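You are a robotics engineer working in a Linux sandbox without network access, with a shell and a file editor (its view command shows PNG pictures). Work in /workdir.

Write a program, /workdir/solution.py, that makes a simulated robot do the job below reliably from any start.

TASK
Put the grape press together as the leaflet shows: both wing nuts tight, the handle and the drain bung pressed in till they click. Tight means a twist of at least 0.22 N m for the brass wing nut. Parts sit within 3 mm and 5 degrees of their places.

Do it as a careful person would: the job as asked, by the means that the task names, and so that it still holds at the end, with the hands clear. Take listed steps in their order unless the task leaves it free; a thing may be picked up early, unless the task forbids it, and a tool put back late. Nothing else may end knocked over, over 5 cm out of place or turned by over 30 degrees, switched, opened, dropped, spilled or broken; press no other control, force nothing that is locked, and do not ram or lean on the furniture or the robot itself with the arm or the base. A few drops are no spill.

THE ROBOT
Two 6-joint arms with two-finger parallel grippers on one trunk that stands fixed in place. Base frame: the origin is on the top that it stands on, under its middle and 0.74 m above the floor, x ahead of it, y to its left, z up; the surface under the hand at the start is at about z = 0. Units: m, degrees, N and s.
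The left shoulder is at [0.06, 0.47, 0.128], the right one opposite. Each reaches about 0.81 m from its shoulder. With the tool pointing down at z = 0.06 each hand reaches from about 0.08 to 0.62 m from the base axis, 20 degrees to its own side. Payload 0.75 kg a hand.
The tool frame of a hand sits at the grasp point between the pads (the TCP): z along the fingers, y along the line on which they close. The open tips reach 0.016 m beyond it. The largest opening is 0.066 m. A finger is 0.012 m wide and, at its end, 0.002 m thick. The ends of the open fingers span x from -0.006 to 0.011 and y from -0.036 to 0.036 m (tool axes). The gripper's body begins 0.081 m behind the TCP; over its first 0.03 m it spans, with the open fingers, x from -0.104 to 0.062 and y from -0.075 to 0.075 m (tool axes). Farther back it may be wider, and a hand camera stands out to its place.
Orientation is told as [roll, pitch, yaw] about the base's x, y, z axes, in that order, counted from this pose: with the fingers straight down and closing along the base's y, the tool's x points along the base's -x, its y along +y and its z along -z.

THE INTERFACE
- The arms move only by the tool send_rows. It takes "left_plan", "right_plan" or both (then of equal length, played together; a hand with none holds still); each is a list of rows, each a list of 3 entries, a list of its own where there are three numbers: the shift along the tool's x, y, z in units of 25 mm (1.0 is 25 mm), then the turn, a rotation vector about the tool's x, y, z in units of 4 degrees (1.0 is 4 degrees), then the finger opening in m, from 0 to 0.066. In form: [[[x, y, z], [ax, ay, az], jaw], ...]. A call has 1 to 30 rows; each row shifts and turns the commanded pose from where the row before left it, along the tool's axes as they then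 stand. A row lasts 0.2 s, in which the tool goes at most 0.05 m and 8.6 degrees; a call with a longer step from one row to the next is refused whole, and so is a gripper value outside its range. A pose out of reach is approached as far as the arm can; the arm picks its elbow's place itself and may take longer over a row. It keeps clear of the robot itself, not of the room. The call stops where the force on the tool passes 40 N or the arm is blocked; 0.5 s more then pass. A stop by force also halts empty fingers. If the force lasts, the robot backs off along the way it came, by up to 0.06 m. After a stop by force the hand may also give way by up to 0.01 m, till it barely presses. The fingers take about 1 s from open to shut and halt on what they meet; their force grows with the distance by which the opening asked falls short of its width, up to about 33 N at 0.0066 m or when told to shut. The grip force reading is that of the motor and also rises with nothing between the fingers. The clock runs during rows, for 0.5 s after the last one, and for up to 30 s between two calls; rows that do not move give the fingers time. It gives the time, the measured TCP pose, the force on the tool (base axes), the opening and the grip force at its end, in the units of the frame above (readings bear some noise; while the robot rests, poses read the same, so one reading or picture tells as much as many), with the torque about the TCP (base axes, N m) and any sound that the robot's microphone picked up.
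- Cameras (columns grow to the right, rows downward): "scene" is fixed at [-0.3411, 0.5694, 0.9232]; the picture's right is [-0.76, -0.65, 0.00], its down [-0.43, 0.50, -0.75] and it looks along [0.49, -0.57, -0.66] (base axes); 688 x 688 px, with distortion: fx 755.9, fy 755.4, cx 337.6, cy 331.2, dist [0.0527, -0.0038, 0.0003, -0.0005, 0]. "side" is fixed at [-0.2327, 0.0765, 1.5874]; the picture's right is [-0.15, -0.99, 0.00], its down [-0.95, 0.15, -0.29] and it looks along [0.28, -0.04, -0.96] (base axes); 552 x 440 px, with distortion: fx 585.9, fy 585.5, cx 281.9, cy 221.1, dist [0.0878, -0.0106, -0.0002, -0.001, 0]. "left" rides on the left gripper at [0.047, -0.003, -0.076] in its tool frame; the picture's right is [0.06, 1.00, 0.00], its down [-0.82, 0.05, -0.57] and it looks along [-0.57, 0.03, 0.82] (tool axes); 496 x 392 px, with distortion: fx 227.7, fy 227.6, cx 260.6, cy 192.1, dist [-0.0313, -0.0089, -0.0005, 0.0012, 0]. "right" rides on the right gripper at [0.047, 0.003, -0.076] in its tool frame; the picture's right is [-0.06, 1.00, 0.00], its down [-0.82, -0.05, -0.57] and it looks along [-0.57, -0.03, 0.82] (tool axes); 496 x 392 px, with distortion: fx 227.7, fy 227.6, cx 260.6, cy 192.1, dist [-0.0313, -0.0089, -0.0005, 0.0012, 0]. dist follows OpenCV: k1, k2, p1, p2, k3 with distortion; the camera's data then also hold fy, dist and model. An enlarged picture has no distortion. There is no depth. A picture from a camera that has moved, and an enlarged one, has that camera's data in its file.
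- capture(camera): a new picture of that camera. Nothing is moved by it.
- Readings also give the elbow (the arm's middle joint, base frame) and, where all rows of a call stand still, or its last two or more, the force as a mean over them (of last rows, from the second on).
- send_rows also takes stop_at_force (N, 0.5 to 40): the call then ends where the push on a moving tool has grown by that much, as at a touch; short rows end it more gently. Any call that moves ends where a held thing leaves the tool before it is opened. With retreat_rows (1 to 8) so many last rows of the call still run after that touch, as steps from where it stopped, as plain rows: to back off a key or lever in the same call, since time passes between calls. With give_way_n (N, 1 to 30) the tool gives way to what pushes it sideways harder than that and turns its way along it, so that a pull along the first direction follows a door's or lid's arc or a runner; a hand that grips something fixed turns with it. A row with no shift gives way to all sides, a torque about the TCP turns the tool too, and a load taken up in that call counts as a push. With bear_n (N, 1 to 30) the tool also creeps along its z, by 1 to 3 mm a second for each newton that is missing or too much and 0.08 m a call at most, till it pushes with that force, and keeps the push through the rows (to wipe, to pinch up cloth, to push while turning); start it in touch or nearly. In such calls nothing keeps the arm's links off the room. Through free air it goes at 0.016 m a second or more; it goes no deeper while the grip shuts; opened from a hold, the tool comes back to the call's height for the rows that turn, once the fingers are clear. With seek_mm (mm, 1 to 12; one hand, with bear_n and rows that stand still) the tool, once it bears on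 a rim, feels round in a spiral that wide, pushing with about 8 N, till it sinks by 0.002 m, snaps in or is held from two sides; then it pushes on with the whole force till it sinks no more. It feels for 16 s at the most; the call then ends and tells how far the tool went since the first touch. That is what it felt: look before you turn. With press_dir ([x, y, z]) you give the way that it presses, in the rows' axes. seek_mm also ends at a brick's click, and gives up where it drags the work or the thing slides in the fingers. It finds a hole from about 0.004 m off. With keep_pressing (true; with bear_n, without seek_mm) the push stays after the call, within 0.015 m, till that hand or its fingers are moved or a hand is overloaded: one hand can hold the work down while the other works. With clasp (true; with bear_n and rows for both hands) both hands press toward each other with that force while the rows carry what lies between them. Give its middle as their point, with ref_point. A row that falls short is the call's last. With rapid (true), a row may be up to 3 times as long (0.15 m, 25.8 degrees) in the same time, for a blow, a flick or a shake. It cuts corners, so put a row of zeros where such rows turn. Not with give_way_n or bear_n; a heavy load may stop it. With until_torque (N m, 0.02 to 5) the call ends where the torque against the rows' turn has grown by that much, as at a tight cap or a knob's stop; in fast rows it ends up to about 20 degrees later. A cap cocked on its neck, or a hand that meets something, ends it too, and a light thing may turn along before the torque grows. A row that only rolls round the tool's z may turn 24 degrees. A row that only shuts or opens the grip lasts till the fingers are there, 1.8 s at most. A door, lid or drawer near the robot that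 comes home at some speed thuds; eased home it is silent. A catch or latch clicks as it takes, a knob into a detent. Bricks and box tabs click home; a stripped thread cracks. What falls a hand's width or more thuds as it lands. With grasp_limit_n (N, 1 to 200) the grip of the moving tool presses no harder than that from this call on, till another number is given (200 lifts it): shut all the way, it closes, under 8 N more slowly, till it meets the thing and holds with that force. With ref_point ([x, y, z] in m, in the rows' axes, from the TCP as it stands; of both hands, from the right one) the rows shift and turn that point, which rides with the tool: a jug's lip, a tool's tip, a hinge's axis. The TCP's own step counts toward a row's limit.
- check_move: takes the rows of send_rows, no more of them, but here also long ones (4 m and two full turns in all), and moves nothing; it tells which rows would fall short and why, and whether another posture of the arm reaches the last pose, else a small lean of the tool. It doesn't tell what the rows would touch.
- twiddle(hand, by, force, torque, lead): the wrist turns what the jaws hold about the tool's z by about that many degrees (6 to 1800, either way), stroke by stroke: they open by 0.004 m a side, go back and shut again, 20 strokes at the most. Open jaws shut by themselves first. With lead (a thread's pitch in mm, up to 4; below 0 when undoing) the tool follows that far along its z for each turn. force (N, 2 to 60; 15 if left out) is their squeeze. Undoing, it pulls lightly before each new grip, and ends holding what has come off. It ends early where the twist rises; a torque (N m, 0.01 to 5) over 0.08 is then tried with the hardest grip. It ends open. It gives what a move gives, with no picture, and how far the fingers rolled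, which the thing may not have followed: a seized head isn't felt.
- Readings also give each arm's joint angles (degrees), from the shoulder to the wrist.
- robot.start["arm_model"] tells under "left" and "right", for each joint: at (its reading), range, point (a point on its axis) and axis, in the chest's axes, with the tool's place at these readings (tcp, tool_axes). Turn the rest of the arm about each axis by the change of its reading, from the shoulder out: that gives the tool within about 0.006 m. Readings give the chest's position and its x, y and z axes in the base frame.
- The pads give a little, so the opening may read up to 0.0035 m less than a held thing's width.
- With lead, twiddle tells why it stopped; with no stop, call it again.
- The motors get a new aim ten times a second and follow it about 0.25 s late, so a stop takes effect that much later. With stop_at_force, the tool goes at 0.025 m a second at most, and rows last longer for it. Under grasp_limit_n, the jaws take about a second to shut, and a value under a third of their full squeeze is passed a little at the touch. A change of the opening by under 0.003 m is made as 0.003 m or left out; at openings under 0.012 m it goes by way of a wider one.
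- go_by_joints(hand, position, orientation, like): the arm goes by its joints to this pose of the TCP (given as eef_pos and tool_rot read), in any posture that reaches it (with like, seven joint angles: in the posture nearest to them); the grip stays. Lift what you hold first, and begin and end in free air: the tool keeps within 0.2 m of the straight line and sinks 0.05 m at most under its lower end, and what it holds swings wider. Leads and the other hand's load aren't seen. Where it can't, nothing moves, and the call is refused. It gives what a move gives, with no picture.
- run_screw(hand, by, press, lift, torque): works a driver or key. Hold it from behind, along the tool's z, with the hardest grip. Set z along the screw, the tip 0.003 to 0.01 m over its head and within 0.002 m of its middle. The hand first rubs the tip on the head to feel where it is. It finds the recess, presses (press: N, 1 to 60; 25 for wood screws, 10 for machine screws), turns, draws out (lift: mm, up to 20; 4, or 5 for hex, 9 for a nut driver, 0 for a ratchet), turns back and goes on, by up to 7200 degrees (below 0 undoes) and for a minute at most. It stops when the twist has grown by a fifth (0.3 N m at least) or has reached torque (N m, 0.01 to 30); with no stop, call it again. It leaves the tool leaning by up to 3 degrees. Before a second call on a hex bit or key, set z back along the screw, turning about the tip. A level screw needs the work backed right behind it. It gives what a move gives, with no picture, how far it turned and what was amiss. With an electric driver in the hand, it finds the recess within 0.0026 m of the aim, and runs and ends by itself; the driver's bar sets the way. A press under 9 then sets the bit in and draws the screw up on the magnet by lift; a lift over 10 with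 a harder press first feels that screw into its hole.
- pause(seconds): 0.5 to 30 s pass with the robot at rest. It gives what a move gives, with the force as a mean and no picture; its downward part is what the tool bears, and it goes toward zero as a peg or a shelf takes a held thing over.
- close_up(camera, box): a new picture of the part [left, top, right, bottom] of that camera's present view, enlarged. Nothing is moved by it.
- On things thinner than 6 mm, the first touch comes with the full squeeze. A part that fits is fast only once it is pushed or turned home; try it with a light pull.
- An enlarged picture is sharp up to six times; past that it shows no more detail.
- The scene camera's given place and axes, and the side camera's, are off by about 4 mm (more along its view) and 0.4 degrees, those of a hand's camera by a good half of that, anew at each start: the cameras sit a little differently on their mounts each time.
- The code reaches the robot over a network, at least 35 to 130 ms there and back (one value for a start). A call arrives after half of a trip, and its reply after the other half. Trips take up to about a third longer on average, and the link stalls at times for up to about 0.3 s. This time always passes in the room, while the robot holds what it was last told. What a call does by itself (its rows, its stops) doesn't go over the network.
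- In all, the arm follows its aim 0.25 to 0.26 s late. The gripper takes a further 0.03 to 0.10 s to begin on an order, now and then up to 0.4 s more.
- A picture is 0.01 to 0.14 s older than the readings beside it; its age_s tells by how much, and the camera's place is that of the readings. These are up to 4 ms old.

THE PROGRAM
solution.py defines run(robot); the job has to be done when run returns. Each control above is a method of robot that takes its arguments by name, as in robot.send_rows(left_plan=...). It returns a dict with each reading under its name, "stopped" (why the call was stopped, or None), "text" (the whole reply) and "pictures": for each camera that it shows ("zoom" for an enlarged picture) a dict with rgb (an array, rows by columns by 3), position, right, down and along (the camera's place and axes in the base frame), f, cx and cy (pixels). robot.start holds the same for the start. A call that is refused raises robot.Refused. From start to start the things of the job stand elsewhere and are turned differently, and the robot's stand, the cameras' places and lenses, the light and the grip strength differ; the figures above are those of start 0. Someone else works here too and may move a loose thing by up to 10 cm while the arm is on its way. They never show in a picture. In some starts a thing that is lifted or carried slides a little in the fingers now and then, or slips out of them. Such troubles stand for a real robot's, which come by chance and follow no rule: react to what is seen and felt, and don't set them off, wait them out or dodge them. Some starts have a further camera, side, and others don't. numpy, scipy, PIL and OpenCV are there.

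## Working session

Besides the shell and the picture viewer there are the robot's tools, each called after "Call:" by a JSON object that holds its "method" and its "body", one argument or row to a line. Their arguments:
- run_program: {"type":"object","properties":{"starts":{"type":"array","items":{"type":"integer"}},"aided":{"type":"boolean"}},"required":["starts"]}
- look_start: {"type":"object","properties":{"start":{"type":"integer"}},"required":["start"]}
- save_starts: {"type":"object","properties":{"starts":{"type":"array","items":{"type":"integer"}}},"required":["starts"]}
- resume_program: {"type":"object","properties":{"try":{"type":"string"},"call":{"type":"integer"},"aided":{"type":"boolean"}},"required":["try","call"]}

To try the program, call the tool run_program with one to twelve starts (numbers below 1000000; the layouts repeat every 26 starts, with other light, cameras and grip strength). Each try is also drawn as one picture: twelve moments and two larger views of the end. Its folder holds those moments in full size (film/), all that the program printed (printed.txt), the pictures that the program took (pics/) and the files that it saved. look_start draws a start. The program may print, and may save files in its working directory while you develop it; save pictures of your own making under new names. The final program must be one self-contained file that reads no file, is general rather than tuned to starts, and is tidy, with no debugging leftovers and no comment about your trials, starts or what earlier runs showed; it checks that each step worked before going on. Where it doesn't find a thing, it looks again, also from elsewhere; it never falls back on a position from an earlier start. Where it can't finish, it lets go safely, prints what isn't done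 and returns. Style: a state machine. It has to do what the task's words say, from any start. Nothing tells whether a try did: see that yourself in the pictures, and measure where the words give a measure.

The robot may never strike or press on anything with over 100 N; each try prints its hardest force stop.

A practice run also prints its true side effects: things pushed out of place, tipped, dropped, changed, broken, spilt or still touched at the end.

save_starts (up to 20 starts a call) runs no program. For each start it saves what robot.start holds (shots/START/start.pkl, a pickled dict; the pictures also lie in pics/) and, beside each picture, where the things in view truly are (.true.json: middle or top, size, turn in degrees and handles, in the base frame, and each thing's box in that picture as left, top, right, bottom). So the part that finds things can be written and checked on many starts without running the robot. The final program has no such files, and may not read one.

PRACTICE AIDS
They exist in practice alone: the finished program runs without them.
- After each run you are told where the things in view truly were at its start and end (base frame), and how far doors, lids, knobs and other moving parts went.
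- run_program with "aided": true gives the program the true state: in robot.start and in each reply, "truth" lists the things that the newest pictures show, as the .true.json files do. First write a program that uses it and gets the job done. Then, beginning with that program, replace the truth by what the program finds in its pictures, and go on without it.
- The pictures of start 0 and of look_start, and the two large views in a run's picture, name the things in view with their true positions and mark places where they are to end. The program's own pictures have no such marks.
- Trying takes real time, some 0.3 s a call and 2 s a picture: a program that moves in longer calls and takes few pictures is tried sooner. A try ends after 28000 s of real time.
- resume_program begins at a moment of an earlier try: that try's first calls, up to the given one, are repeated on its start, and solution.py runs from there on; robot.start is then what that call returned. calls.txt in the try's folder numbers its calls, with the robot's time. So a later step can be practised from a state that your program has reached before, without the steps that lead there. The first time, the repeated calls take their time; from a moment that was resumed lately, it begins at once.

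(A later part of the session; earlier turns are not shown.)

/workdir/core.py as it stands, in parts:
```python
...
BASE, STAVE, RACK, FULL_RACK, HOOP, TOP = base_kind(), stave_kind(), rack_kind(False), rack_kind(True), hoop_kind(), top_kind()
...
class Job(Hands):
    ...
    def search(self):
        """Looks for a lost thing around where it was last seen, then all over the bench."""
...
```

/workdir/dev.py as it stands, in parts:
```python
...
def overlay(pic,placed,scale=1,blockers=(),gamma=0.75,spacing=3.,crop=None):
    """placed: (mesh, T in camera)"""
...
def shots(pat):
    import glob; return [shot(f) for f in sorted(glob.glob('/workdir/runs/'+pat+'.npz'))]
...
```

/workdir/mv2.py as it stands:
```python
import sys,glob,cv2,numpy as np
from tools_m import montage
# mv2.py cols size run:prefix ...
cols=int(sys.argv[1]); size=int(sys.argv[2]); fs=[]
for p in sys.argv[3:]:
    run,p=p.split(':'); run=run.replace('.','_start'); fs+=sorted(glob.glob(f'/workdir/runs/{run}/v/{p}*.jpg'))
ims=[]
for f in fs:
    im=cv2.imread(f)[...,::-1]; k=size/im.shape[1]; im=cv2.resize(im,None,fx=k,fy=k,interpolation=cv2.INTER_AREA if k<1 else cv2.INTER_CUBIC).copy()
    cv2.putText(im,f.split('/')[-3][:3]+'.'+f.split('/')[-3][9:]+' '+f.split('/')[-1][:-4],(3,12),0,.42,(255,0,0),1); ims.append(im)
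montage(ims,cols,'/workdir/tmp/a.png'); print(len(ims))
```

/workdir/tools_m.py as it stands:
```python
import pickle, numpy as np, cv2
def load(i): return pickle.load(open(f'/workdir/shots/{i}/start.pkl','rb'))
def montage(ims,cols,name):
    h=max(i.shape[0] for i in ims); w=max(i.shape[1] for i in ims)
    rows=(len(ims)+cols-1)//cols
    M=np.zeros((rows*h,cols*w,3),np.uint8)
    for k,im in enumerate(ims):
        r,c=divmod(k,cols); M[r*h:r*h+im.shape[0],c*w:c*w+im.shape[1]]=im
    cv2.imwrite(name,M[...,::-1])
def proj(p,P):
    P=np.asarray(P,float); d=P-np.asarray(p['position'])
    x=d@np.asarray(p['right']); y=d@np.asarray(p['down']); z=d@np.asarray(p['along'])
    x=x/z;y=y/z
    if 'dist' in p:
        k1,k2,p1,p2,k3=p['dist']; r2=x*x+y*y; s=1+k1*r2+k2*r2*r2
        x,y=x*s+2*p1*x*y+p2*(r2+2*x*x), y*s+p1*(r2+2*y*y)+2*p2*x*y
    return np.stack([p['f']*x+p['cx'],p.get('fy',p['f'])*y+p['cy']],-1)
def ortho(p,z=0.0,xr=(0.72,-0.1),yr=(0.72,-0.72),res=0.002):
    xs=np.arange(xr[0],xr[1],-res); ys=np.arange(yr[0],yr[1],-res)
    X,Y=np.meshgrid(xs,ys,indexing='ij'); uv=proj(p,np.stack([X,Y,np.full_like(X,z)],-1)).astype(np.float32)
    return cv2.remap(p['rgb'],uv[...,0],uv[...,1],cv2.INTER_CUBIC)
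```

```bash
cd /workdir && sed -n 130,275p src/c_parts.py; cat sb; ls runs/054_start192/s | head -40
```

```text
def hoop_kind():
    pieces = [lathe([(69.5, 0), (69.5, 16), (66, 16), (66, 0)], BLACK, 48, closed=True)]
    for side in (1, -1):
        pieces += [block(40, 26, 0, 16, BLACK).moved((side * 88, 0, 0)), hole(circle(6.7, 16, 16) + (side * POST_Y, 0, 0), BLACK)]
    grips = [Grip((87, 0, 14), closing, -Z, tilt, 42, 56, abs(tilt - 5) / 40) for closing in (X, -X) for tilt in (0, 15, 30, 42)]
    by_the_ear = [Grip((101, 0, 11), -Y * np.sign(tilt), -Z, tilt, 26, 40, abs(tilt) / 60) for tilt in (28, 38, 48, 58, -45, -55, -65)]
    return Kind("eared hoop", pieces, [tube(69.5, 0, 16, 66), box(40, 26, 0, 16, (88, 0)), box(40, 26, 0, 16, (-88, 0))],
                2, mass=0.15, centre_z=8, grips=grips, presses=by_the_ear)


def top_kind():
    pieces = [lathe([(69.5, 0), (69.5, 19), (54.6, 19), (54.6, 16), (66, 16), (66, 0)], TIN, 48, closed=True)]
    grips = [Grip((62, 0, 18), closing, -Z, tilt, 15, 31, abs(tilt - 10) / 40) for closing in (X, -X) for tilt in (0, 12, 24)]
    return Kind("top hoop", pieces, [tube(69.5, 0, 19, 66), tube(69.5, 16, 19, 54.6)], 0,
                mass=0.12, centre_z=12, grips=grips, presses=presses(19, 62))


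def follower_kind():
    pieces = [lathe([(47.5, 0), (50.5, 3), (50.5, 14)], OAK, 48), lathe([(15, 5), (15, 83.6)], OAK),
              lathe([(11, 80), (11, 84)], STEEL)]
    grips = [Grip((0, 0, 73), Y, -Z, tilt, 30, 46, abs(tilt - 8) / 40) for tilt in (-10, 0, 10, 20, 30, 40)]
    grips += [Grip((0, 0, 58), Y, -Z, tilt, 30, 46, 1, False) for tilt in (-85, -72, 72, 85)]
    return Kind("follower", pieces, [tube(50.5, 0, 14), tube(15, 0, 84)], 0, mass=0.12, centre_z=25, grips=grips,
                fallen=[(117, 0)], set_downs=((0, 0), (0, 38), (1, 0)), presses=presses(84))


def beam_kind():
    pieces = [block(220, 26, BAR_Z, BAR_Z + 16, RED), lathe([(17, 35), (17, 59), (14.5, 62)], RED),
              lathe([(7.5, 0), (7.5, SPINDLE_Z)], STEEL, 16), block(10, 10, 60, SQUARE_Z, STEEL)]
    pieces += [hole(circle(4.4, BAR_Z + 16, 16) + (side * POST_Y, 0, 0), RED) for side in (1, -1)]
    grips = [Grip((0, 0, 50), Y, -Z, tilt, 34, 52, abs(tilt - 10) / 40, False) for tilt in (-10, 0, 10, 20, 30, 40)]
    grips += [Grip((0, 0, SPINDLE_Z + 9.4 + abs(tilt) / 13), X, -Z, tilt, 10, 26, abs(tilt - 5) / 40)
              for tilt in (-10, 0, 10, 20, 30, 40, 50)]
    grips += [Grip((0, 0, SPINDLE_Z + 7), X, -Z, tilt, 10, 26, 1, False) for tilt in (-45, 55)]
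    grips += [Grip((0, 0, 23), X, -Z, tilt, 15, 31, 3, False) for tilt in (-102, 102)]
    return Kind("beam", pieces, [box(220, 26, BAR_Z, BAR_Z + 16), tube(17, 35, 62), tube(8, 0, SQUARE_Z)], 2,
                (np.eye(4), pose(Z * 12 * MM)), mass=0.3, centre_z=46, grips=grips, fallen=[(90, 0)],
                set_downs=((0, 0), (2, 0)), presses=presses(BAR_Z + 16, 72))


def nut_kind():
    wing = [(8.5, 1), (16, 4.1), (20.3, 13), (19.4, 21.1), (12.9, 22.1), (8.5, 10.9)]
    wing = loft([np.array([(x, y, z) for x, z in wing]) for y in (2.2, -2.2)], BRASS)
    pieces = [lathe([(9.3, 0), (9.3, 11)], BRASS), hole(circle(4.2, 11, 12), BRASS), wing, wing.moved(R=rot_z(math.pi))]
    grips = [Grip((0, 0, 13), X, -Z, tilt, 40.4, 54, cost, pinch=11.5 * Z)
             for tilt, cost in ((0, 0), (4, 1), (-4, 1), (12, 2.2), (20, 3), (-12, 2.2), (-20, 3))]
    grips += [Grip((0, 0, 15), X, -Z, tilt, 40.4, 56, 1, False) for tilt in (-30, 30)]
    grips += [Grip((0, 0, 7.5), Y, -Z, tilt, 18.6, 30, 0.5, False, PINCH + 3.5 * Z) for tilt in (0, 20, -25)]
    grips += [RoughGrip((0, 0, height), rot_z(side * slant * DEG) @ X, -Z, tilt, width, width + 14, cost)
              for slant, height, width, cost in ((13, 14, 40, 1.5), (34, 8.5, 34, 3), (56, 8, 22, 2), (73, 8, 19, 1.5))
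              for side in (1, -1) for tilt in (0, -30, 30)]
    grips += [Grip((0, 0, 10.5), X, -Z, tilt, 40.4, 54, 1, False, PINCH + 2 * Z) for tilt in (-150, -120, -78, 76, 86, 120, 150)]
    grips += [RoughGrip((0, 0, 15), rot_z(slant * DEG) @ X, -Z, tilt, 40, 54, 2, PINCH + Z * (1.3 if abs(tilt) < 80 else -1))
              for slant in (17, -17) for tilt in (-90, -66, -54, 54, 66, 90)]
    return Kind("wing nut", pieces, [tube(9.3, 0, 11), box(40.4, 4.4, 3, 22)], 2, mass=0.03, centre_z=9, grips=grips,
                fallen=[(90, 19), (90, -19), (123, 0), (180, 0)], set_downs=((0, 0), (0, 30), (1, 0), (2, 0), (3, 0)))


def handle_kind():
    barrel = lathe([(5.3, 8), (8.2, 20), (9.2, 44.1), (7.2, 52.3), (3.1, 54.3)], OAK, 16)
    pieces = [loft([oblong(23.8, 23.8, 0), oblong(23.8, 23.8, 27.8), oblong(20.2, 20.2, 30)], BLACK),
              hole(oblong(10.5, 10.5, 0), BLACK).moved(R=rot_x(math.pi))]
    pieces += [barrel.moved((0, 0, 19.8), rot_y(side * 90 * DEG)) for side in (1, -1)]
    grips = [Grip((0, 0, 14), Y, -Z, tilt, 24, 40, abs(tilt - 5) / 40) for tilt in (-10, 0, 10, 20, 30)]
    grips += [Grip((end * 30, 0, 19.8), rot_x(roll * DEG) @ Z * end * side, rot_x(roll * DEG) @ -Y, tilt * side, 16.8, 26,
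                   abs(tilt) / 60, False, PINCH + 2.5 * Z)
              for end in (1, -1) for side in (1, -1) for roll, tilt in ((20, 0), (18, 12), (0, 0), (0, 25))]
    grips += [Grip((0, 0, 4), X, -Z, tilt, 24, 36, 0.5, False, PINCH + 2.5 * Z) for tilt in (-145, -132, 132, 145)]
    return Kind("handle", pieces, [box(24, 24, 0, 30), box(108, 17, 11, 29)], 2,
                (np.eye(4), pose((0, 18 * MM, 12 * MM), rot_x(90 * DEG))), mass=0.08, centre_z=18, grips=grips,
                fallen=[(180, 0)], set_downs=((0, 18), (1, 0)), presses=presses(30))


def bung_kind():
    pieces = [lathe([(9, 12), (9, 30), (7, 32)], OAK), lathe([(4, 0), (5, 2.2), (5, 14)], OAK, 16)]
    grips = [Grip((0, 0, 25), Y, -Z, tilt, 18, 34, cost, True, PINCH + 3.5 * Z)
             for tilt, cost in ((-45, 0), (-38, 0), (-55, 0.4), (30, 1.2), (38, 1.5), (48, 2.5))]
    grips += [Grip((0, 0, 22), Y, -Z, tilt, 18, 32, 0.3, False, PINCH + 2 * Z) for tilt in (-140, -120, -90, -65, 60, 90, 115, 132)]
    grips += [RoughGrip((0, 0, height), rot_x(side * slant * DEG) @ Y, X, tilt, width, width + 16, cost)
              for slant, height, width, cost in ((20, 22, 23, 1.5), (42, 22, 27, 3), (68, 18, 32, 3), (90, 16, 32, 1.5))
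              for side in (1, -1) for tilt in (0, -30, 30)]
    return Kind("bung", pieces, [tube(9, 12, 32), tube(5, 0, 12)], 0,
                (pose((-20 * MM, 0, 9 * MM), rot_y(90 * DEG)),), mass=0.005, centre_z=20, grips=grips, fallen=[(0, 0), (180, 0)],
                presses=presses(32, tilts=(-35, -25, -12, 0, 12, 25)))


def cradle_kind():
    pieces = [block(164, 52, 0, 6, OAK)]
    for x in (66, -66):
        pieces += [block(20, 44, 3, 48, OAK).moved((x, 0, 0))] + [block(20, 8, 45, 54, OAK).moved((x, y, 0)) for y in (18, -18)]
    return Kind("cradle", pieces, [box(164, 52, 0, 6), box(20, 44, 0, 54, (66, 0)), box(20, 44, 0, 54, (-66, 0))], 2, centre_z=20)


def leaflet_kind():
    slope = pose(R=rot_y(28 * DEG))
    return Kind("leaflet", [block(2, 421, 0, 292, PAPER).moved(R=slope[:3, :3])],
                [box(40, 431, 0, 297, (15, 0)).moved(slope), box(160, 431, 0, 30, (80, 0))], 1, centre_z=100)


BASE, STAVE, RACK, FULL_RACK, HOOP, TOP = base_kind(), stave_kind(), rack_kind(False), rack_kind(True), hoop_kind(), top_kind()
FOLLOWER, BEAM, NUT, HANDLE, BUNG, CRADLE = follower_kind(), beam_kind(), nut_kind(), handle_kind(), bung_kind(), cradle_kind()
LEAFLET = leaflet_kind()
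BLOCK = Kind("block", [block(40, 40, 0, 20, OAK), hole(circle(5.3, 20, 16), OAK)], [box(40, 40, 0, 20)], 4, centre_z=10)


class Seat:
    """A place in the press: the part's pose in the base's frame, and the heights over it at which the part may catch.

    Where a part is not put all the way down in one go, the first stretch ends at the height `free`.
    It is brought to a halt `over` the first of those heights.
    """

    def __init__(self, name, kind, x, y, z, yaw, gates, free=None, over=8):
        self.name, self.kind, self.T = name, kind, flat_pose(x * MM, y * MM, yaw, z * MM)
        self.slide = 0.0 if free is None else (free - z) * MM
        self.gates = [(gate - z) * MM - self.slide for gate in gates]
        self.clicks = kind in (HANDLE, BUNG)
        self.lift = self.gates[0] + over * MM


STAVE_TOP_Z, BEAM_Z = SLOT_FLOOR_Z + STAVE_LENGTH, SHOULDER_Z - BAR_Z
SLOTS = [Seat(f"stave {k + 1}", STAVE, SLOT_RADIUS * math.cos(a), SLOT_RADIUS * math.sin(a), SLOT_FLOOR_Z, a, [DECK_Z])
         for k, a in enumerate(np.take(SLOT_ANGLES, [2, 3, 8, 9, 1, 4, 7, 10, 0, 5, 6, 11]))]
HOOP_SEAT = Seat("eared hoop", HOOP, 0, 0, SLEEVE_Z, 90 * DEG, [STUD_Z, SHOULDER_Z, STAVE_TOP_Z], STAVE_TOP_Z - 5)
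TOP_SEAT = Seat("top hoop", TOP, 0, 0, STAVE_TOP_Z - 16, 0, [STAVE_TOP_Z], STAVE_TOP_Z - 8)
FOLLOWER_SEAT = Seat("follower", FOLLOWER, 0, 0, DECK_Z, 0, [STAVE_TOP_Z + 3])
BEAM_SEAT = Seat("beam", BEAM, 0, 0, BEAM_Z, 90 * DEG, [STUD_Z - BAR_Z - 0.5])
NUT_SEATS = [Seat(f"{hand} wing nut", NUT, 0, side * POST_Y, SHOULDER_Z + 16.5, 0, [STUD_Z], STUD_Z - 6.5, over=6)
             for hand, side in zip(HANDS, (1, -1))]
HANDLE_SEAT = Seat("handle", HANDLE, 0, 0, BEAM_Z + SPINDLE_Z, 90 * DEG, [BEAM_Z + SQUARE_Z])
BUNG_SEAT = Seat("bung", BUNG, DRAIN_X, 0, SPOUT_Z - 9.7, 0, [SPOUT_Z], over=20)


class Thing:
    """One thing on the bench, in a hand or in the press."""

    def __init__(self, kind, T):
        self.kind, self.T, self.seat, self.checked = kind, T, None, None
        self.failures, self.missed = Counter(), 0

    @property
    def centre(self):
        return place(self.T, self.kind.centre)

    def solids(self, T=None):
        return [solid.moved(self.T if T is None else T) for solid in self.kind.solids]
#!/bin/bash
# sb RUN n_before [max] [width]: context of setbacks
grep -v '^  ' /workdir/runs/$1/log.txt | sed -e 's/ sd \[[^]]*\]//' -e 's/np.float64//g' | grep -B${2:-4} -m${3:-3} SETBACK | cut -c1-${4:-170}
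0070_found.pkl
0350_search.pkl
0390_search.pkl
0430_search.pkl
0470_search.pkl
0509_search.pkl
0546_search.pkl
0585_search.pkl
0625_search.pkl
0649_skip.pkl
0685_search.pkl
```

```bash
cd /workdir && ./py mv2.py 3 480 054.192:0326 054.192:0331 054.192:0335 054.192:0356 054.192:0360 054.192:0404 2>&1 | tail -3; ./lg 054_start189 190 | sed -n '/== beam/,$p' | grep -v "search\|refit\|snap" | head -70
```

```text
8
484 908 == beam right grip 11 1.35 [0.12 0.   0.  ] [ 0.3  -0.05  0.12]
491 925 at [-0.6 -0.3 -1.3|-0.1 -0.2 -0.0] q [ 67.46  18.2  102.18  48.85  52.91 -96.08]
495 930 shut [-0.1 -0.4 -0.2|-0.1 0.1 -0.0] 9.70 32.60
499 941 hold beam [0.7 -0.6 0.9|1.1 1.6 0.2] 0.64 679 w 9.70
501 943 base [-0.4 -0.4 0.1|-0.1 -0.0 0.1] 0.30 82
504 947 over [0.1 -0.7 31.1|-0.2 -0.0 0.1]
505 949 gate [-0.2 0.2 -2.8|0.2 -0.1 -0.2]
506 949 hold beam [0.1 -0.1 -0.1|-0.0 0.1 0.0] 0.64 677 w 9.70
507 951 more [0.3 1.2 -5.0|0.2 -0.1 0.2]
508 953 down [2.6 1.7 2.1|1.1 -0.8 -0.4]
511 957 hold beam [-0.5 0.1 1.0|0.3 -0.6 0.3] 0.64 677 w 9.70
513 959 base [0.2 -1.0 -0.2|0.0 0.1 -0.0] 0.36 82
516 964 over [0.4 1.5 33.7|0.2 -0.0 -0.2]
517 966 gate [-0.1 0.1 -5.9|0.2 0.0 -0.4]
518 966 hold beam [0.3 0.4 -0.5|-0.5 0.4 -0.1] 0.63 676 w 9.70
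519 968 down [5.3 1.2 18.3|2.1 -2.0 -0.2]
521 973 !! send_rows stopped in row 7 (right hand): the held thing left the tool; cmd=meas [] [87.0, 76.7] 
522 973 SETBACK insert beam stopped in row 7 (right hand): the held thing left the tool; ['travel', 'follow', 'track']
547 1010 share [('r', 0, np.float64(1.1))]
547 1010 == beam right grip 12 1.13 [ 0.29 -0.04  0.13] [ 0.3  -0.05  0.12]
551 1018 at [0.0 -1.0 0.1|-0.1 0.1 -0.1] q [ 78.31  10.03  89.66 -49.63  69.8   91.33]
554 1022 shut [1.2 -3.2 -0.7|-0.5 0.4 -0.6] 9.70 33.60
555 1024 !! send_rows stopped in row 7 (right hand): the held thing left the tool; cmd=meas [] [87.5, 84.8] 
556 1025 SETBACK take beam stopped in row 7 (right hand): the held thing left the tool; ['grasp', 'line', 'follow']
581 1062 share [('r', 0, np.float64(1.1))]
581 1062 == beam right grip 12 1.13 [ 0.29 -0.05  0.14] [ 0.3  -0.05  0.12]
585 1070 at [-0.3 -0.1 -1.6|-0.3 0.1 0.1] q [ 79.2    9.5   90.4  -50.16  70.72  91.85]
589 1076 shut [-0.6 -0.0 0.6|0.1 0.1 0.1] 9.70 33.20
590 1078 !! send_rows stopped in row 6 (right hand): the held thing left the tool; cmd=meas [] [87.5, 85.6] 
591 1078 SETBACK take beam stopped in row 6 (right hand): the held thing left the tool; ['grasp', 'line', 'follow']
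616 1117 share [('r', 0, np.float64(1.2))]
616 1117 == beam right grip 12 1.21 [ 0.27 -0.07  0.12] [ 0.3  -0.05  0.12]
620 1125 at [-0.5 -0.4 -2.8|-0.5 0.0 -0.1] q [ 85.04   7.47 103.04 -60.79  64.11  88.63]
624 1131 shut [0.3 -0.1 0.2|-0.2 0.0 -0.1] 9.70 32.80
627 1136 hold beam [-1.0 -0.4 1.2|1.1 0.3 0.4] 0.66 666 w 9.70
629 1138 base [-0.4 -0.5 0.1|0.0 -0.0 -0.0] 0.27 56
631 1140 over [-0.0 -0.5 31.7|-0.2 -0.0 0.1]
632 1142 gate [0.6 0.2 -4.8|0.0 -0.1 -0.1]
633 1142 hold beam [0.3 0.4 -0.9|-0.3 0.5 0.1] 0.65 666 w 9.70
634 1145 down [6.7 1.5 18.4|2.1 -2.3 -0.2]
636 1149 !! send_rows stopped in row 6 (right hand): the held thing left the tool; cmd=meas [] [87.4, 79.8] 
637 1150 SETBACK insert beam stopped in row 6 (right hand): the held thing left the tool; ['travel', 'follow', 'track']
662 1186 share [('r', 0, np.float64(2.1))]
662 1186 == beam right grip 12 2.13 [ 0.29 -0.04  0.13] [ 0.3  -0.05  0.12]
665 1192 unsettled [-6.3 4.5 0.5|2.2 0.0 0.3] [-1.5 1.6 2.2|0.2 -0.1 0.3] [ 0.11 -0.28  0.1   0.03 -0.05  0.1 ] [-0.04  0.11 -0.05 -0.12 -0.05 -0.23]
666 1195 at [-0.9 -0.2 0.9|0.0 -0.2 0.1] q [ 78.11  11.21  87.87 -49.21  71.2   91.55]
669 1199 shut [1.2 -4.1 -1.3|-0.5 0.3 -0.8] 9.70 33.50
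670 1201 !! send_rows stopped in row 7 (right hand): the held thing left the tool; cmd=meas [] [87.3, 83.7] 
671 1202 SETBACK take beam stopped in row 7 (right hand): the held thing left the tool; ['grasp', 'line', 'follow']
696 1239 share [('r', 0, np.float64(2.1))]
696 1239 == beam right grip 12 2.13 [ 0.29 -0.04  0.13] [ 0.3  -0.05  0.12]
700 1248 at [-1.3 -1.2 -2.5|-0.6 -0.0 0.0] q [ 78.28  11.26  88.58 -49.68  71.01  91.97]
702 1250 shut [1.4 -4.4 -0.7|-0.7 0.2 -0.9] 9.70 33.10
703 1252 !! send_rows stopped in row 7 (right hand): the held thing left the tool; cmd=meas [] [87.4, 84.3] 
704 1253 SETBACK take beam stopped in row 7 (right hand): the held thing left the tool; ['grasp', 'line', 'follow']
729 1290 share [('r', 0, np.float64(2.1))]
729 1290 == beam right grip 11 2.13 [ 0.29 -0.05  0.14] [ 0.3  -0.05  0.12]
733 1298 at [-0.4 -0.7 0.4|-0.0 0.1 -0.1] q [ 74.98   9.97  84.42 -36.99  72.55  81.82]
737 1304 shut [-0.2 0.3 -0.9|-0.0 0.1 -0.1] 9.70 32.80
738 1306 !! send_rows stopped in row 6 (right hand): the held thing left the tool; cmd=meas [] [87.6, 79.6] 
739 1306 SETBACK take beam stopped in row 6 (right hand): the held thing left the tool; ['grasp', 'line', 'follow']
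765 1344 share [('r', 0, np.float64(2.1))]
765 1344 == beam right grip 11 2.13 [ 0.29 -0.05  0.14] [ 0.3  -0.05  0.12]
769 1352 at [-1.0 -0.5 0.5|-0.3 0.0 -0.0] q [ 74.44   9.15  85.8  -36.19  70.16  80.28]
771 1355 shut [0.5 -0.6 -0.2|-0.1 0.0 -0.0] 9.70 32.70
772 1357 !! send_rows stopped in row 6 (right hand): the held thing left the tool; cmd=meas [] [87.3, 80.9] 
773 1358 SETBACK take beam stopped in row 6 (right hand): the held thing left the tool; ['grasp', 'line', 'follow']
799 1396 share [('r', 0, np.float64(2.1))]
799 1396 == beam right grip 10 2.06 [ 0.27 -0.07  0.11] [ 0.3  -0.05  0.12]
803 1404 at [0.6 0.6 -0.2|0.0 -0.0 -0.0] q [ 78.52  10.38  88.95 -35.9   71.    67.06]
```

View /workdir/tmp/a.png

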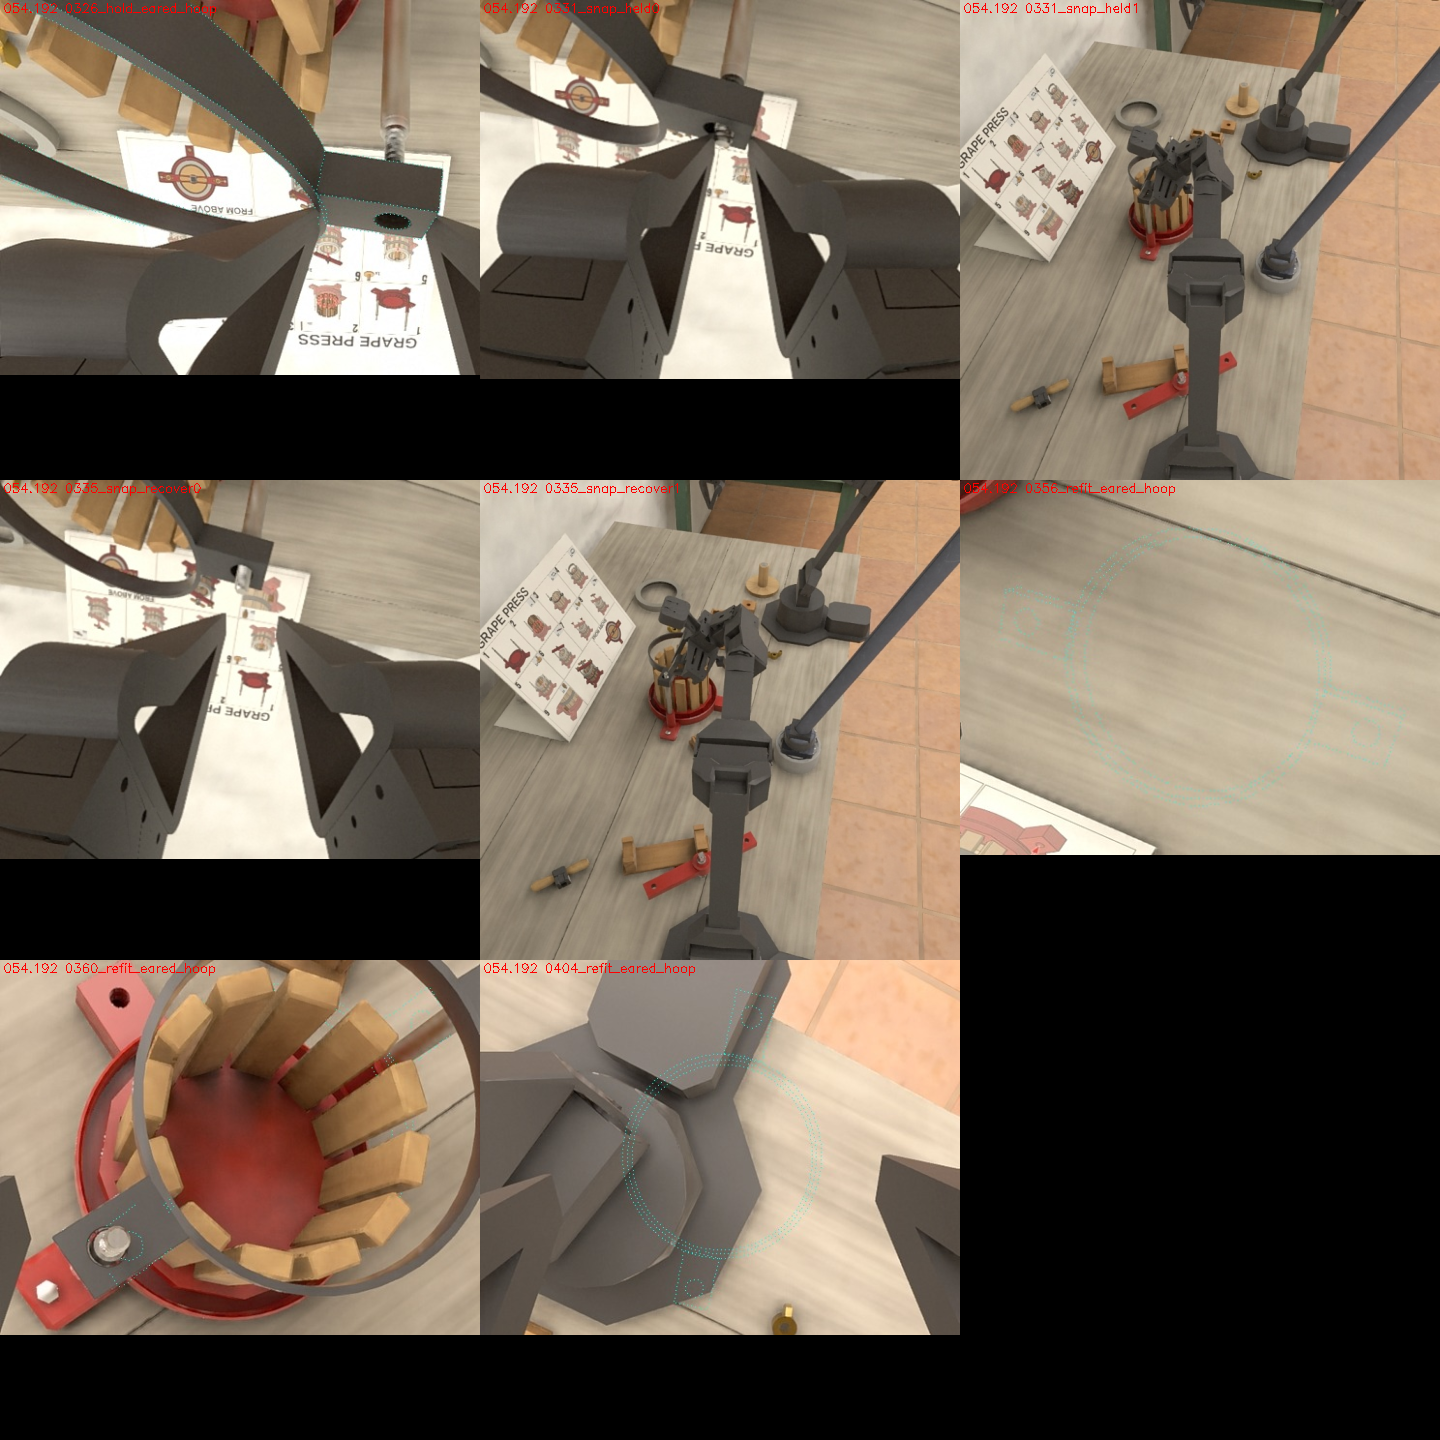

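```bash
cd /workdir && ls runs/054_start189/v | sed -n '/^050/,$p' | head -40 | tr '\n' ' '; ./lg 054_start189 190 | sed -n '/^803/,$p' | grep -v "search\|snap" | head -22;  ./py mv2.py 3 480 054.189:0501 054.189:0518 054.189:052 054.189:0547 054.189:0616 054.189:0629 2>&1 | tail -3
```

```text
0501_base.jpg 0501_base.npz 0506_hold_beam.jpg 0506_hold_beam.npz 0511_hold_beam.jpg 0511_hold_beam.npz 0513_base.jpg 0513_base.npz 0518_hold_beam.jpg 0518_hold_beam.npz 0525_snap_held0.jpg 0525_snap_held1.jpg 0529_snap_recover0.jpg 0529_snap_recover1.jpg 0546_refit_beam.jpg 0546_refit_beam.npz 0549_refit_beam.jpg 0549_refit_beam.npz 0559_snap_held0.jpg 0559_snap_held1.jpg 0563_snap_recover0.jpg 0563_snap_recover1.jpg 0580_refit_beam.jpg 0580_refit_beam.npz 0583_refit_beam.jpg 0583_refit_beam.npz 0594_snap_held0.jpg 0594_snap_held1.jpg 0598_snap_recover0.jpg 0598_snap_recover1.jpg 0615_refit_beam.jpg 0615_refit_beam.npz 0618_refit_beam.jpg 0618_refit_beam.npz 0627_hold_beam.jpg 0627_hold_beam.npz 0629_base.jpg 0629_base.npz 0633_hold_beam.jpg 0633_hold_beam.npz 803 1404 at [0.6 0.6 -0.2|0.0 -0.0 -0.0] q [ 78.52  10.38  88.95 -35.9   71.    67.06]
805 1406 shut [0.3 -0.2 0.5|0.1 0.0 -0.2] 9.70 33.10
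808 1411 hold beam [1.0 0.7 -0.6|-0.0 2.4 0.3] 0.59 666 w 9.70
810 1413 base [-0.4 -1.0 -1.0|-0.1 0.1 0.0] 0.35 119
813 1417 over [1.1 0.4 31.5|0.0 -0.1 0.0]
814 1419 gate [-1.1 1.4 -1.5|0.4 -0.3 0.3]
815 1419 hold beam [-0.1 -1.2 0.1|0.5 -0.4 -0.7] 0.59 670 w 9.70
816 1426 sway [-2.1 -0.4 -8.5|-0.7 0.6 -0.2]
817 1426 hold beam [-4.1 1.4 2.8|-0.5 -3.9 0.7] 0.58 664 w 9.70
818 1428 down [0.7 1.6 0.6|0.5 -0.5 -0.0]
822 1433 refit beam [0.9 -0.2 -2.6|-1.0 -0.6 -0.2] 0.62 633
822 1433 seated [0.9 -0.2 -2.6|-1.0 -0.6 -0.2] high -0.54 False
822 1433 share [('r', 0, np.float64(4.2)), ('r', 0, np.float64(0.1))]
822 1433 == left wing nut right grip 4 4.21 [ 0.2  -0.32  0.  ] [0.3  0.04 0.18]
824 1440 refit wing nut [2.2 -1.3 2.1|0.5 0.7 -4.2] 0.70 558
826 1444 at [0.9 0.8 1.3|-0.1 -0.2 0.2] q [  28.23   -4.89  141.57   20.31   57.01 -137.98]
830 1449 shut [1.0 0.3 0.2|0.1 -0.2 0.1] 39.60 32.40
833 1457 hold wing nut [-0.3 0.4 0.5|0.4 0.2 0.1] 0.79 530 w 39.60
835 1459 base [2.6 1.0 -2.6|-0.3 -0.3 -0.2] 0.78 428
840 1467 over [-0.4 0.5 9.0|0.1 0.0 0.2]
841 1469 gate [-0.5 0.3 -4.5|0.0 0.1 0.0]
842 1469 hold wing nut [0.1 -0.2 0.2|0.6 -0.7 -0.7] 0.68 534 w 39.60
7
```

View /workdir/tmp/a.png

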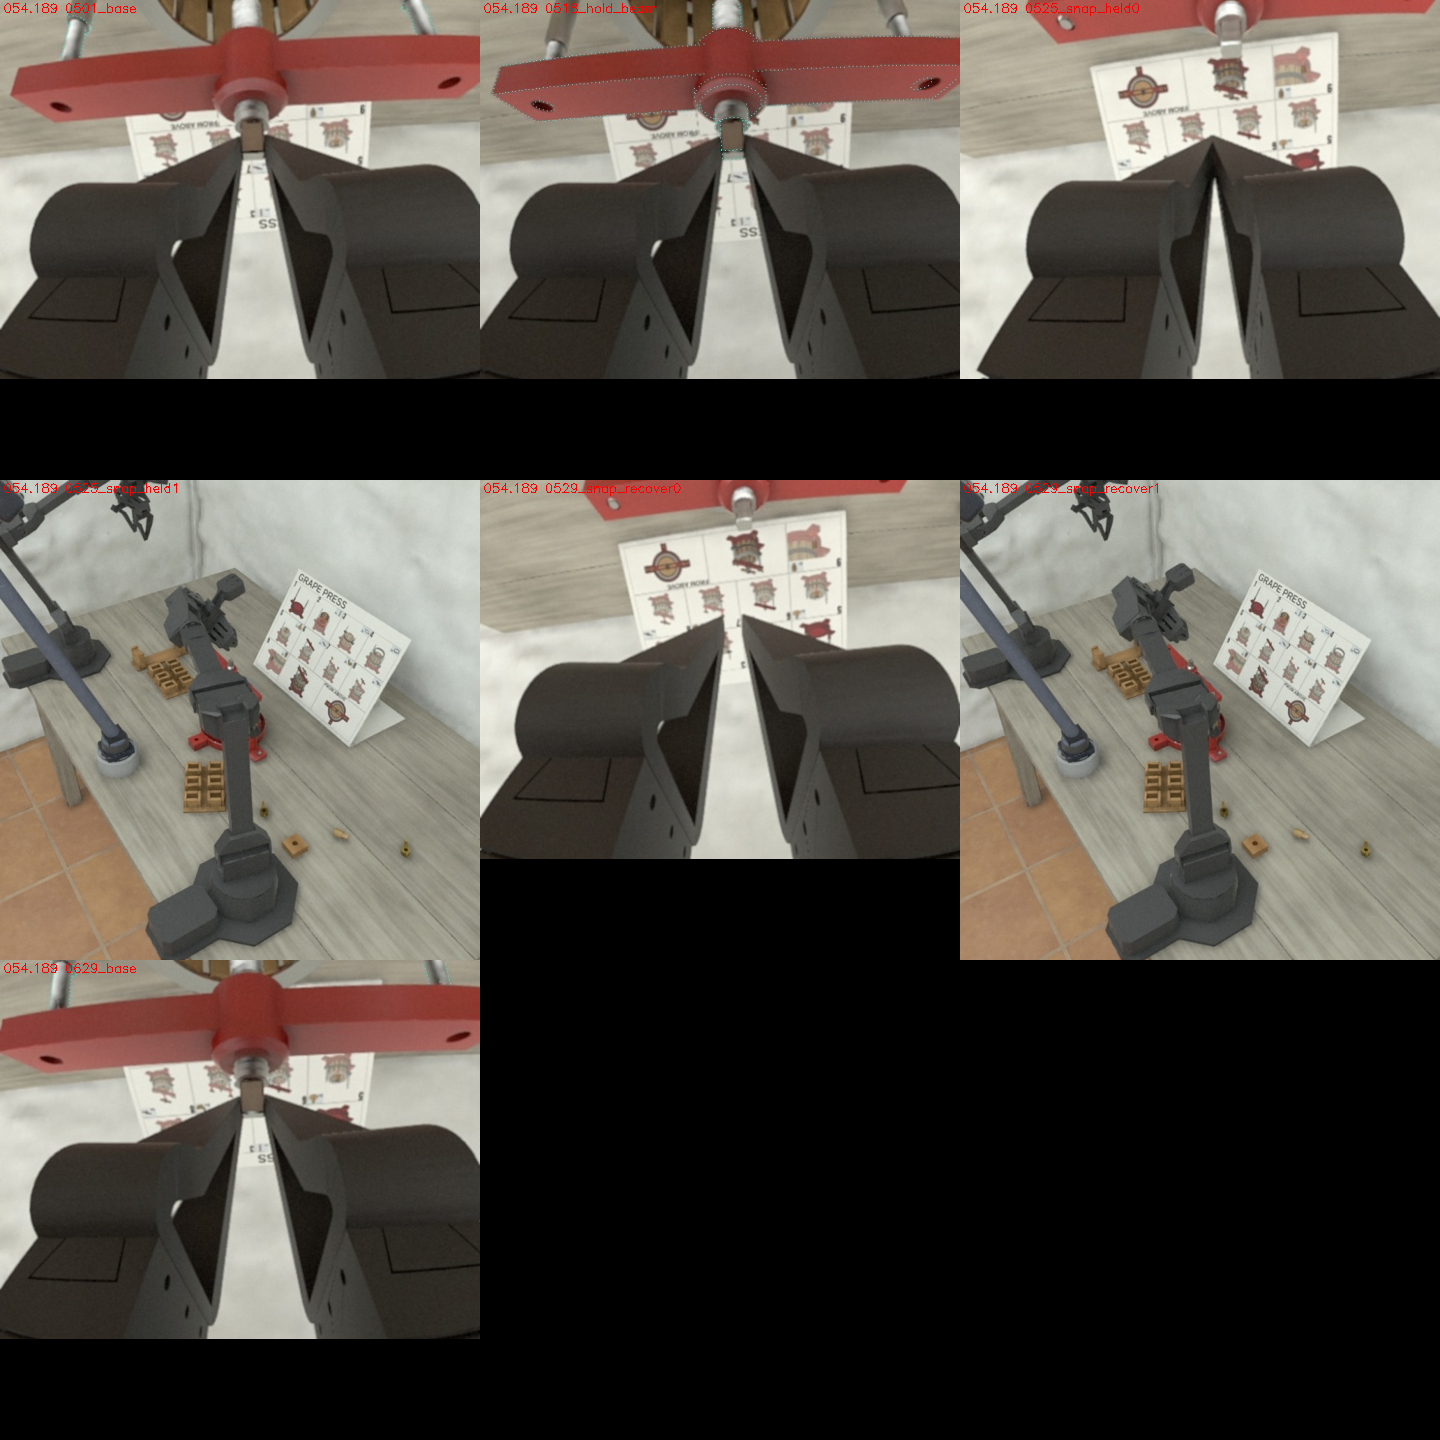

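```bash
cd /workdir && cat > tmp/st4.py <<'E'
import glob,re,sys
for f in sorted(sum([glob.glob(f'/workdir/runs/{r}_start*/log.txt') for r in sys.argv[2:]],[])):
    L=[l for l in open(f) if not l.startswith('  ')]
    on=False; out=[]
    for l in L:
        w=l.split()
        if len(w)>3 and w[2]=='==':
            on=' '.join(w[3:]).startswith(sys.argv[1])
            if on: out.append('|'+re.search(r'(left|right) grip (\d+)',l).group(0).replace('eft grip ','').replace('ight grip ',''))
        elif on and len(w)>2:
            if w[2]=='base': m=re.search(r'\] (\S+) (\d+)',l); out.append('b%s/%s'%m.groups())
            elif w[2]=='over': out.append('O')
            elif w[2]=='sway': out.append('s')
            elif w[2]=='down': out.append('d'+re.search(r'\[\S+ \S+ (\S+)\|',l).group(1))
            elif w[2]=='SETBACK': out.append('X')
            elif w[2]=='press': out.append('P')
    print(f.split('/')[3][:3],f.split('/')[3][9:],' '.join(out)[:200])
E
./py tmp/st4.py beam 049 052 053 054
```

```text
049 105 |l12 b0.27/93 O d-1.1
049 106 |r10 X |r11 b0.36/98 O s d-0.3
049 107 |r9 b0.38/149 O d-1.1
049 109 |r9 b0.39/154 O d-1.1
049 111 |r11 b0.34/83 O s d1.9
049 112 |r9 b0.42/143 O d-1.3
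049 114 |r10 b0.39/137 O d-0.6
049 115 |r12 b0.30/82 O s d-1.5
049 118 |l12 b0.25/55 O s s s b0.17/50 O d-0.9
049 120 |l10 b0.46/119 O d-0.6
049 123 
049 125 
052 145 |r11 b0.32/79 O s d-1.4
052 147 |l12 b0.31/61 O s d-1.2
052 148 |l12 b0.26/41 O s d-1.3
052 149 |l9 b0.41/147 O s d-1.4
052 150 |l6 b0.32/79 O s d-0.4
052 151 |l9 b0.42/138 O d-1.1
052 152 |l10 b0.44/132 O d-1.9
052 153 |l9 b0.39/143 O d-1.6
052 155 |l12 b0.23/58 O s d-1.7
052 156 |r9 b0.37/142 O s d-1.2
053 154 |r11 b0.33/79 O s d0.3
053 157 |l12 b0.27/66 O d-0.9
053 158 |r10 b0.34/128 O s d-2.9
053 159 |r9 b0.40/136 O d-2.1
053 160 |l12 b0.20/52 O s s s b0.22/60 O s s s X X X X X
053 161 |r9 b0.46/132 O s d-0.7
053 162 |r8 b0.50/149 O s d-1.0
053 165 |l9 b0.41/142 O d-1.4
053 168 |r10 b0.34/127 O d-2.6
053 169 |r11 b0.37/97 O d-0.8
054 173 |l12 b0.33/63 O d-0.9
054 174 |l12 b0.27/66 O d-1.1
054 181 |l12 b0.25/58 O s d-0.8
054 183 |l12 b0.25/71 O d-1.4
054 186 |l12 b0.31/46 O s s s b0.38/20 O s s s b0.25/35 O s s s d-0.8
054 189 |r11 b0.30/82 O d2.1 b0.36/82 O d18.3 X |r12 X |r12 X |r12 b0.27/56 O d18.4 X |r12 X |r12 X |r11 X |r11 X |r10 b0.35/119 O s d0.6
054 190 |r9 b0.43/144 O d-1.2
054 192 |r10 b0.41/127 O d-1.1
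054 193 |r12 b0.35/72 O s d-1.5
054 196 |l12 b0.26/78 O d-0.4
```

```bash
cd /workdir && sed -n 1,130p src/c_parts.py | grep -n "def base_kind" -A32; grep -n "^POST_Y\|^STUD_Z\|STUD_Z.*=\|^LIFT\|LIFT.*=" src/*.py | head; sed -n '/^def find_pose/,/^class \|^def [a-z_]*(.*\n\n\n/p' src/d_vision.py | head -70
```

```text
94:def base_kind():
95-    pieces = [lathe([(81.5, 0), (81.5, 20.2), (79.5, 20.2), (79.5, 7.2), (60, 7.2), (60, 0)], RED, 48, closed=True),
96-              lathe([(72.8, 5), (72.8, DECK_Z)], RED, 12),
97-              block(43, 32, 0, SPOUT_Z, RED).moved((-100.5, 0, 0)),
98-              hole(circle(5.1, SPOUT_Z, 16) + (DRAIN_X, 0, 0), RED)]
99-    slot = hole(oblong(12.1, 23.2, DECK_Z) + (SLOT_RADIUS, 0, 0), RED)
100-    pieces += [slot.moved(R=rot_z(a)) for a in SLOT_ANGLES]
101-    solids = [tube(81.5, 0, 21), tube(72, 0, DECK_Z), box(43, 32, 0, SPOUT_Z, (-100.5, 0)), box(37, 261, 0, 12)]
102-    for side in (1, -1):
103-        post = joined(lathe([(9.7, 5), (9.7, SLEEVE_Z)], RED, 16), lathe([(6, 57), (6, SHOULDER_Z)], STEEL, 16),
104-                      lathe([(4, 155), (4, STUD_Z - 1), (3, STUD_Z)], STEEL, 16))
105-        pieces += [post.moved((0, side * POST_Y, 0)), block(37, 60.6, 0, 11.3, RED).moved((0, side * 100.3, 0))]
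106-        solids += [tube(r, 0, z, at=(0, side * POST_Y)) for r, z in ((9.7, SLEEVE_Z), (6, SHOULDER_Z), (4, STUD_Z))]
107-    return Kind("base", pieces, solids, 1)
108-
109-
110-def stave_kind():
111-    grips = [Grip((0, 0, STAVE_LENGTH - 8), closing, -Z, tilt, width, width + 14, cost + abs(tilt - 8) / 40)
112-             for closing, width, cost in ((X, 12, 0), (Y, 23, 0.4)) for tilt in (-8, 0, 8, 16, 24, 32)]
113-    grips += [Grip((0, 0, STAVE_LENGTH - depth), closing, -Z, tilt, width, width + 14, 0.5, False, PINCH + short * Z)
114-              for closing, width, short in ((X, 12, 2), (Y, 23, 4.2)) for tilt, depth in ((50, 12), (70, 25), (90, 35), (-60, 20))]
115-    rings = [oblong(9.2, 20.2, 0, 0.05), oblong(12, 23, 2.2, 1.4), oblong(12, 23, STAVE_LENGTH - 1.4, 1.4),
116-             oblong(9.2, 20.2, STAVE_LENGTH, 0.05)]
117-    lying = pose((-58 * MM, 0, 6 * MM), rot_y(90 * DEG)), pose((0, 58 * MM, 11.5 * MM), rot_x(90 * DEG))
118-    return Kind("stave", [loft(rings, OAK)], [box(12, 23, 0, STAVE_LENGTH)], 2, (np.eye(4), *lying),
119-                mass=0.025, centre_z=STAVE_LENGTH / 2, grips=grips, set_downs=((0, 0), (1, 0), (2, 0)),
120-                presses=presses(STAVE_LENGTH))
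121-
122-
123-def rack_kind(full):
124-    pieces = [block(136, 97, 0, RACK_FLOOR_Z, OAK)] + [block(29.7, 36.8, 4, 28, OAK).moved((*at, 0)) for at in POCKETS]
125-    if full:
126-        pieces += [block(12, 23, RACK_FLOOR_Z, RACK_FLOOR_Z + STAVE_LENGTH, OAK, 1.5).moved((*at, 0)) for at in POCKETS]
src/c_parts.py:5:POST_Y, SLOT_RADIUS, DECK_Z = 94.0, 58.0, 30.1
src/c_parts.py:6:SLEEVE_Z, SHOULDER_Z, STUD_Z = 62.0, 158.3, 188.0
src/c_parts.py:257:NUT_SEATS = [Seat(f"{hand} wing nut", NUT, 0, side * POST_Y, SHOULDER_Z + 16.5, 0, [STUD_Z], STUD_Z - 6.5, over=6)
src/i_plan.py:5:BACK_OFF, NUT_BACK_OFF, LIFT, STROKE = 0.04, 0.014, 0.028, 180 * DEG
src/k_job.py:337:        self.line(arm, raised(tool, LIFT), learn=False)
def find_pose(mesh, prior, cov, views, tries=3, samples=1500):
    """Searches the prior's spread for the mesh, and fits it from the most promising poses."""
    values, axes = np.linalg.eigh(cov)
    draws = np.random.default_rng(0).uniform(-2.5, 2.5, (samples, 6))
    draws[0] = 0
    nudges = draws * np.sqrt(np.maximum(values, 0)) @ axes.T
    reach = max(view.scale(prior[:3, 3]) for view in views) * math.sqrt(np.linalg.eigvalsh(cov[:3, :3])[-1])
    blur = 1.5 if reach < 8 else 3.0 if reach < 25 else 5.0
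    scores = pose_scores(mesh, prior, nudges, views, blur) - 0.002 * (draws ** 2).sum(1)
    corners = place(pose(R=prior[:3, :3]), mesh.corners[::max(1, len(mesh.corners) // 12)])
    apart = 1.5 * blur / max(view.scale(prior[:3, 3]) for view in views)
    fits = [fit_pose(mesh, prior, cov, views)] if tries > 1 else []
    for _ in range(tries):
        best = nudges[np.argmax(scores)]
        fits.append(fit_pose(mesh, prior, cov, views, nudged(prior, best), (1.3 * blur, blur, 1.5, 1.0, 0.8, 0.6)))
        d = nudges - best
        scores[np.linalg.norm(d[:, None, :3] + np.cross(d[:, None, 3:], corners), axis=2).max(1) < apart] = -1
    stiffness = np.linalg.inv(cov)
    return max(fits, key=lambda f: f.share * min(1.0, f.count / 30)
               - 0.002 * offset(prior, f.T) @ stiffness @ offset(prior, f.T))
```

```bash
cd /workdir && cat > tmp/t8.py <<'E'
from dev import *
import glob,sys,re
ims=[]
for run in ['054_start189','054_start186','053_start160','054_start173','054_start190','053_start162']:
    L=[l.split() for l in open(f'/workdir/runs/{run}/log.txt') if not l.startswith('  ')]
    i=next(k for k,w in enumerate(L) if w[2:4]==['==','beam']); n=next(int(w[0]) for w in L[i:] if w[2]=='base')
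    p,Ts=shots(f'{run}/v/{n:04d}_base*')[0]
    im=overlay(p,[(BASE.mesh,Ts[0])],3)
    ims.append(im[:420])
cv2.imwrite('tmp/a.png',np.vstack(ims[:4])[...,::-1])
E
./py tmp/t8.py; cat hooks.py | sed -n '/def SHOW/,/^def [A-Z]*[^W](/p' | head -30
```

```text
def SHOW(tag,view,*placed):
    if not (DEV.f and DEV.pics): return
    pic=view.picture; im=(255*(pic.rgb/255.)**.7).astype(np.uint8).copy()
    for (m,T),col in zip(placed,[(0,255,255),(0,255,0),(255,0,255)]*9):
        o=view.outline(m,T,spacing=4.)
        for u in np.round(view.pixels(T,o.points)).astype(int): cv2.circle(im,(int(u[0]),int(u[1])),0,col,-1)
    os.makedirs('v',exist_ok=True); name='v/%04d_%s'%(DEV.calls,tag.replace(' ','_'))
    cv2.imwrite(name+'.jpg',im[...,::-1],[cv2.IMWRITE_JPEG_QUALITY,92])
    np.savez(name+'.npz',cam=inverse(view.to_camera),Ts=[T for m,T in placed],f=pic.f,c=pic.centre,dist=[] if pic.dist is None else pic.dist,white=pic.white,width=pic.width or 0,
             tool=pic.arm.forward(pic.reading+pic.arm.offsets) if pic.arm else np.eye(4),jpg=cv2.imencode('.jpg',pic.rgb,[cv2.IMWRITE_JPEG_QUALITY,97,cv2.IMWRITE_JPEG_SAMPLING_FACTOR,cv2.IMWRITE_JPEG_SAMPLING_FACTOR_444])[1])
class Proxy:
    def __init__(self,r): self.r=r; self.start=r.start; self.Refused=r.Refused
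    def __getattr__(self,n):
        f=getattr(self.r,n)
        def g(**k):
            DEV.calls+=1; out=f(**k); DEV.t=out.get('t',DEV.t)
            txt=out.get('text','')
            snd=[l for l in txt.split('\n') if 'sound' in l.lower() or 'microphone' in l.lower() or 'heard' in l.lower()]
            if out.get('stopped') or snd or n in('twiddle',): LOG('!!',n,str(out.get('stopped')).replace('the force on the tool passed its limit at','F').replace('(the readings are from after the stop)','').replace('the commanded pose is now the measured one','cmd=meas')[:230],snd,[out[h+'_joint angles'][3] for h in HANDS], txt[:400].replace('\n',' / ') if n=='twiddle' else '')
            odd=[l for l in txt.split('\n') if l and not l.startswith(('t:','left_','right_','chest','heard','stopped','stops so far')) and 'joints allow' not in l]
            if odd and n not in('capture','close_up'): LOG('??',n,[l[:260] for l in odd])
            return out
        return g
def _kinds(): return {n:v for n,v in globals().items() if isinstance(v,Kind)}
def SAVE(obj,tag):
```

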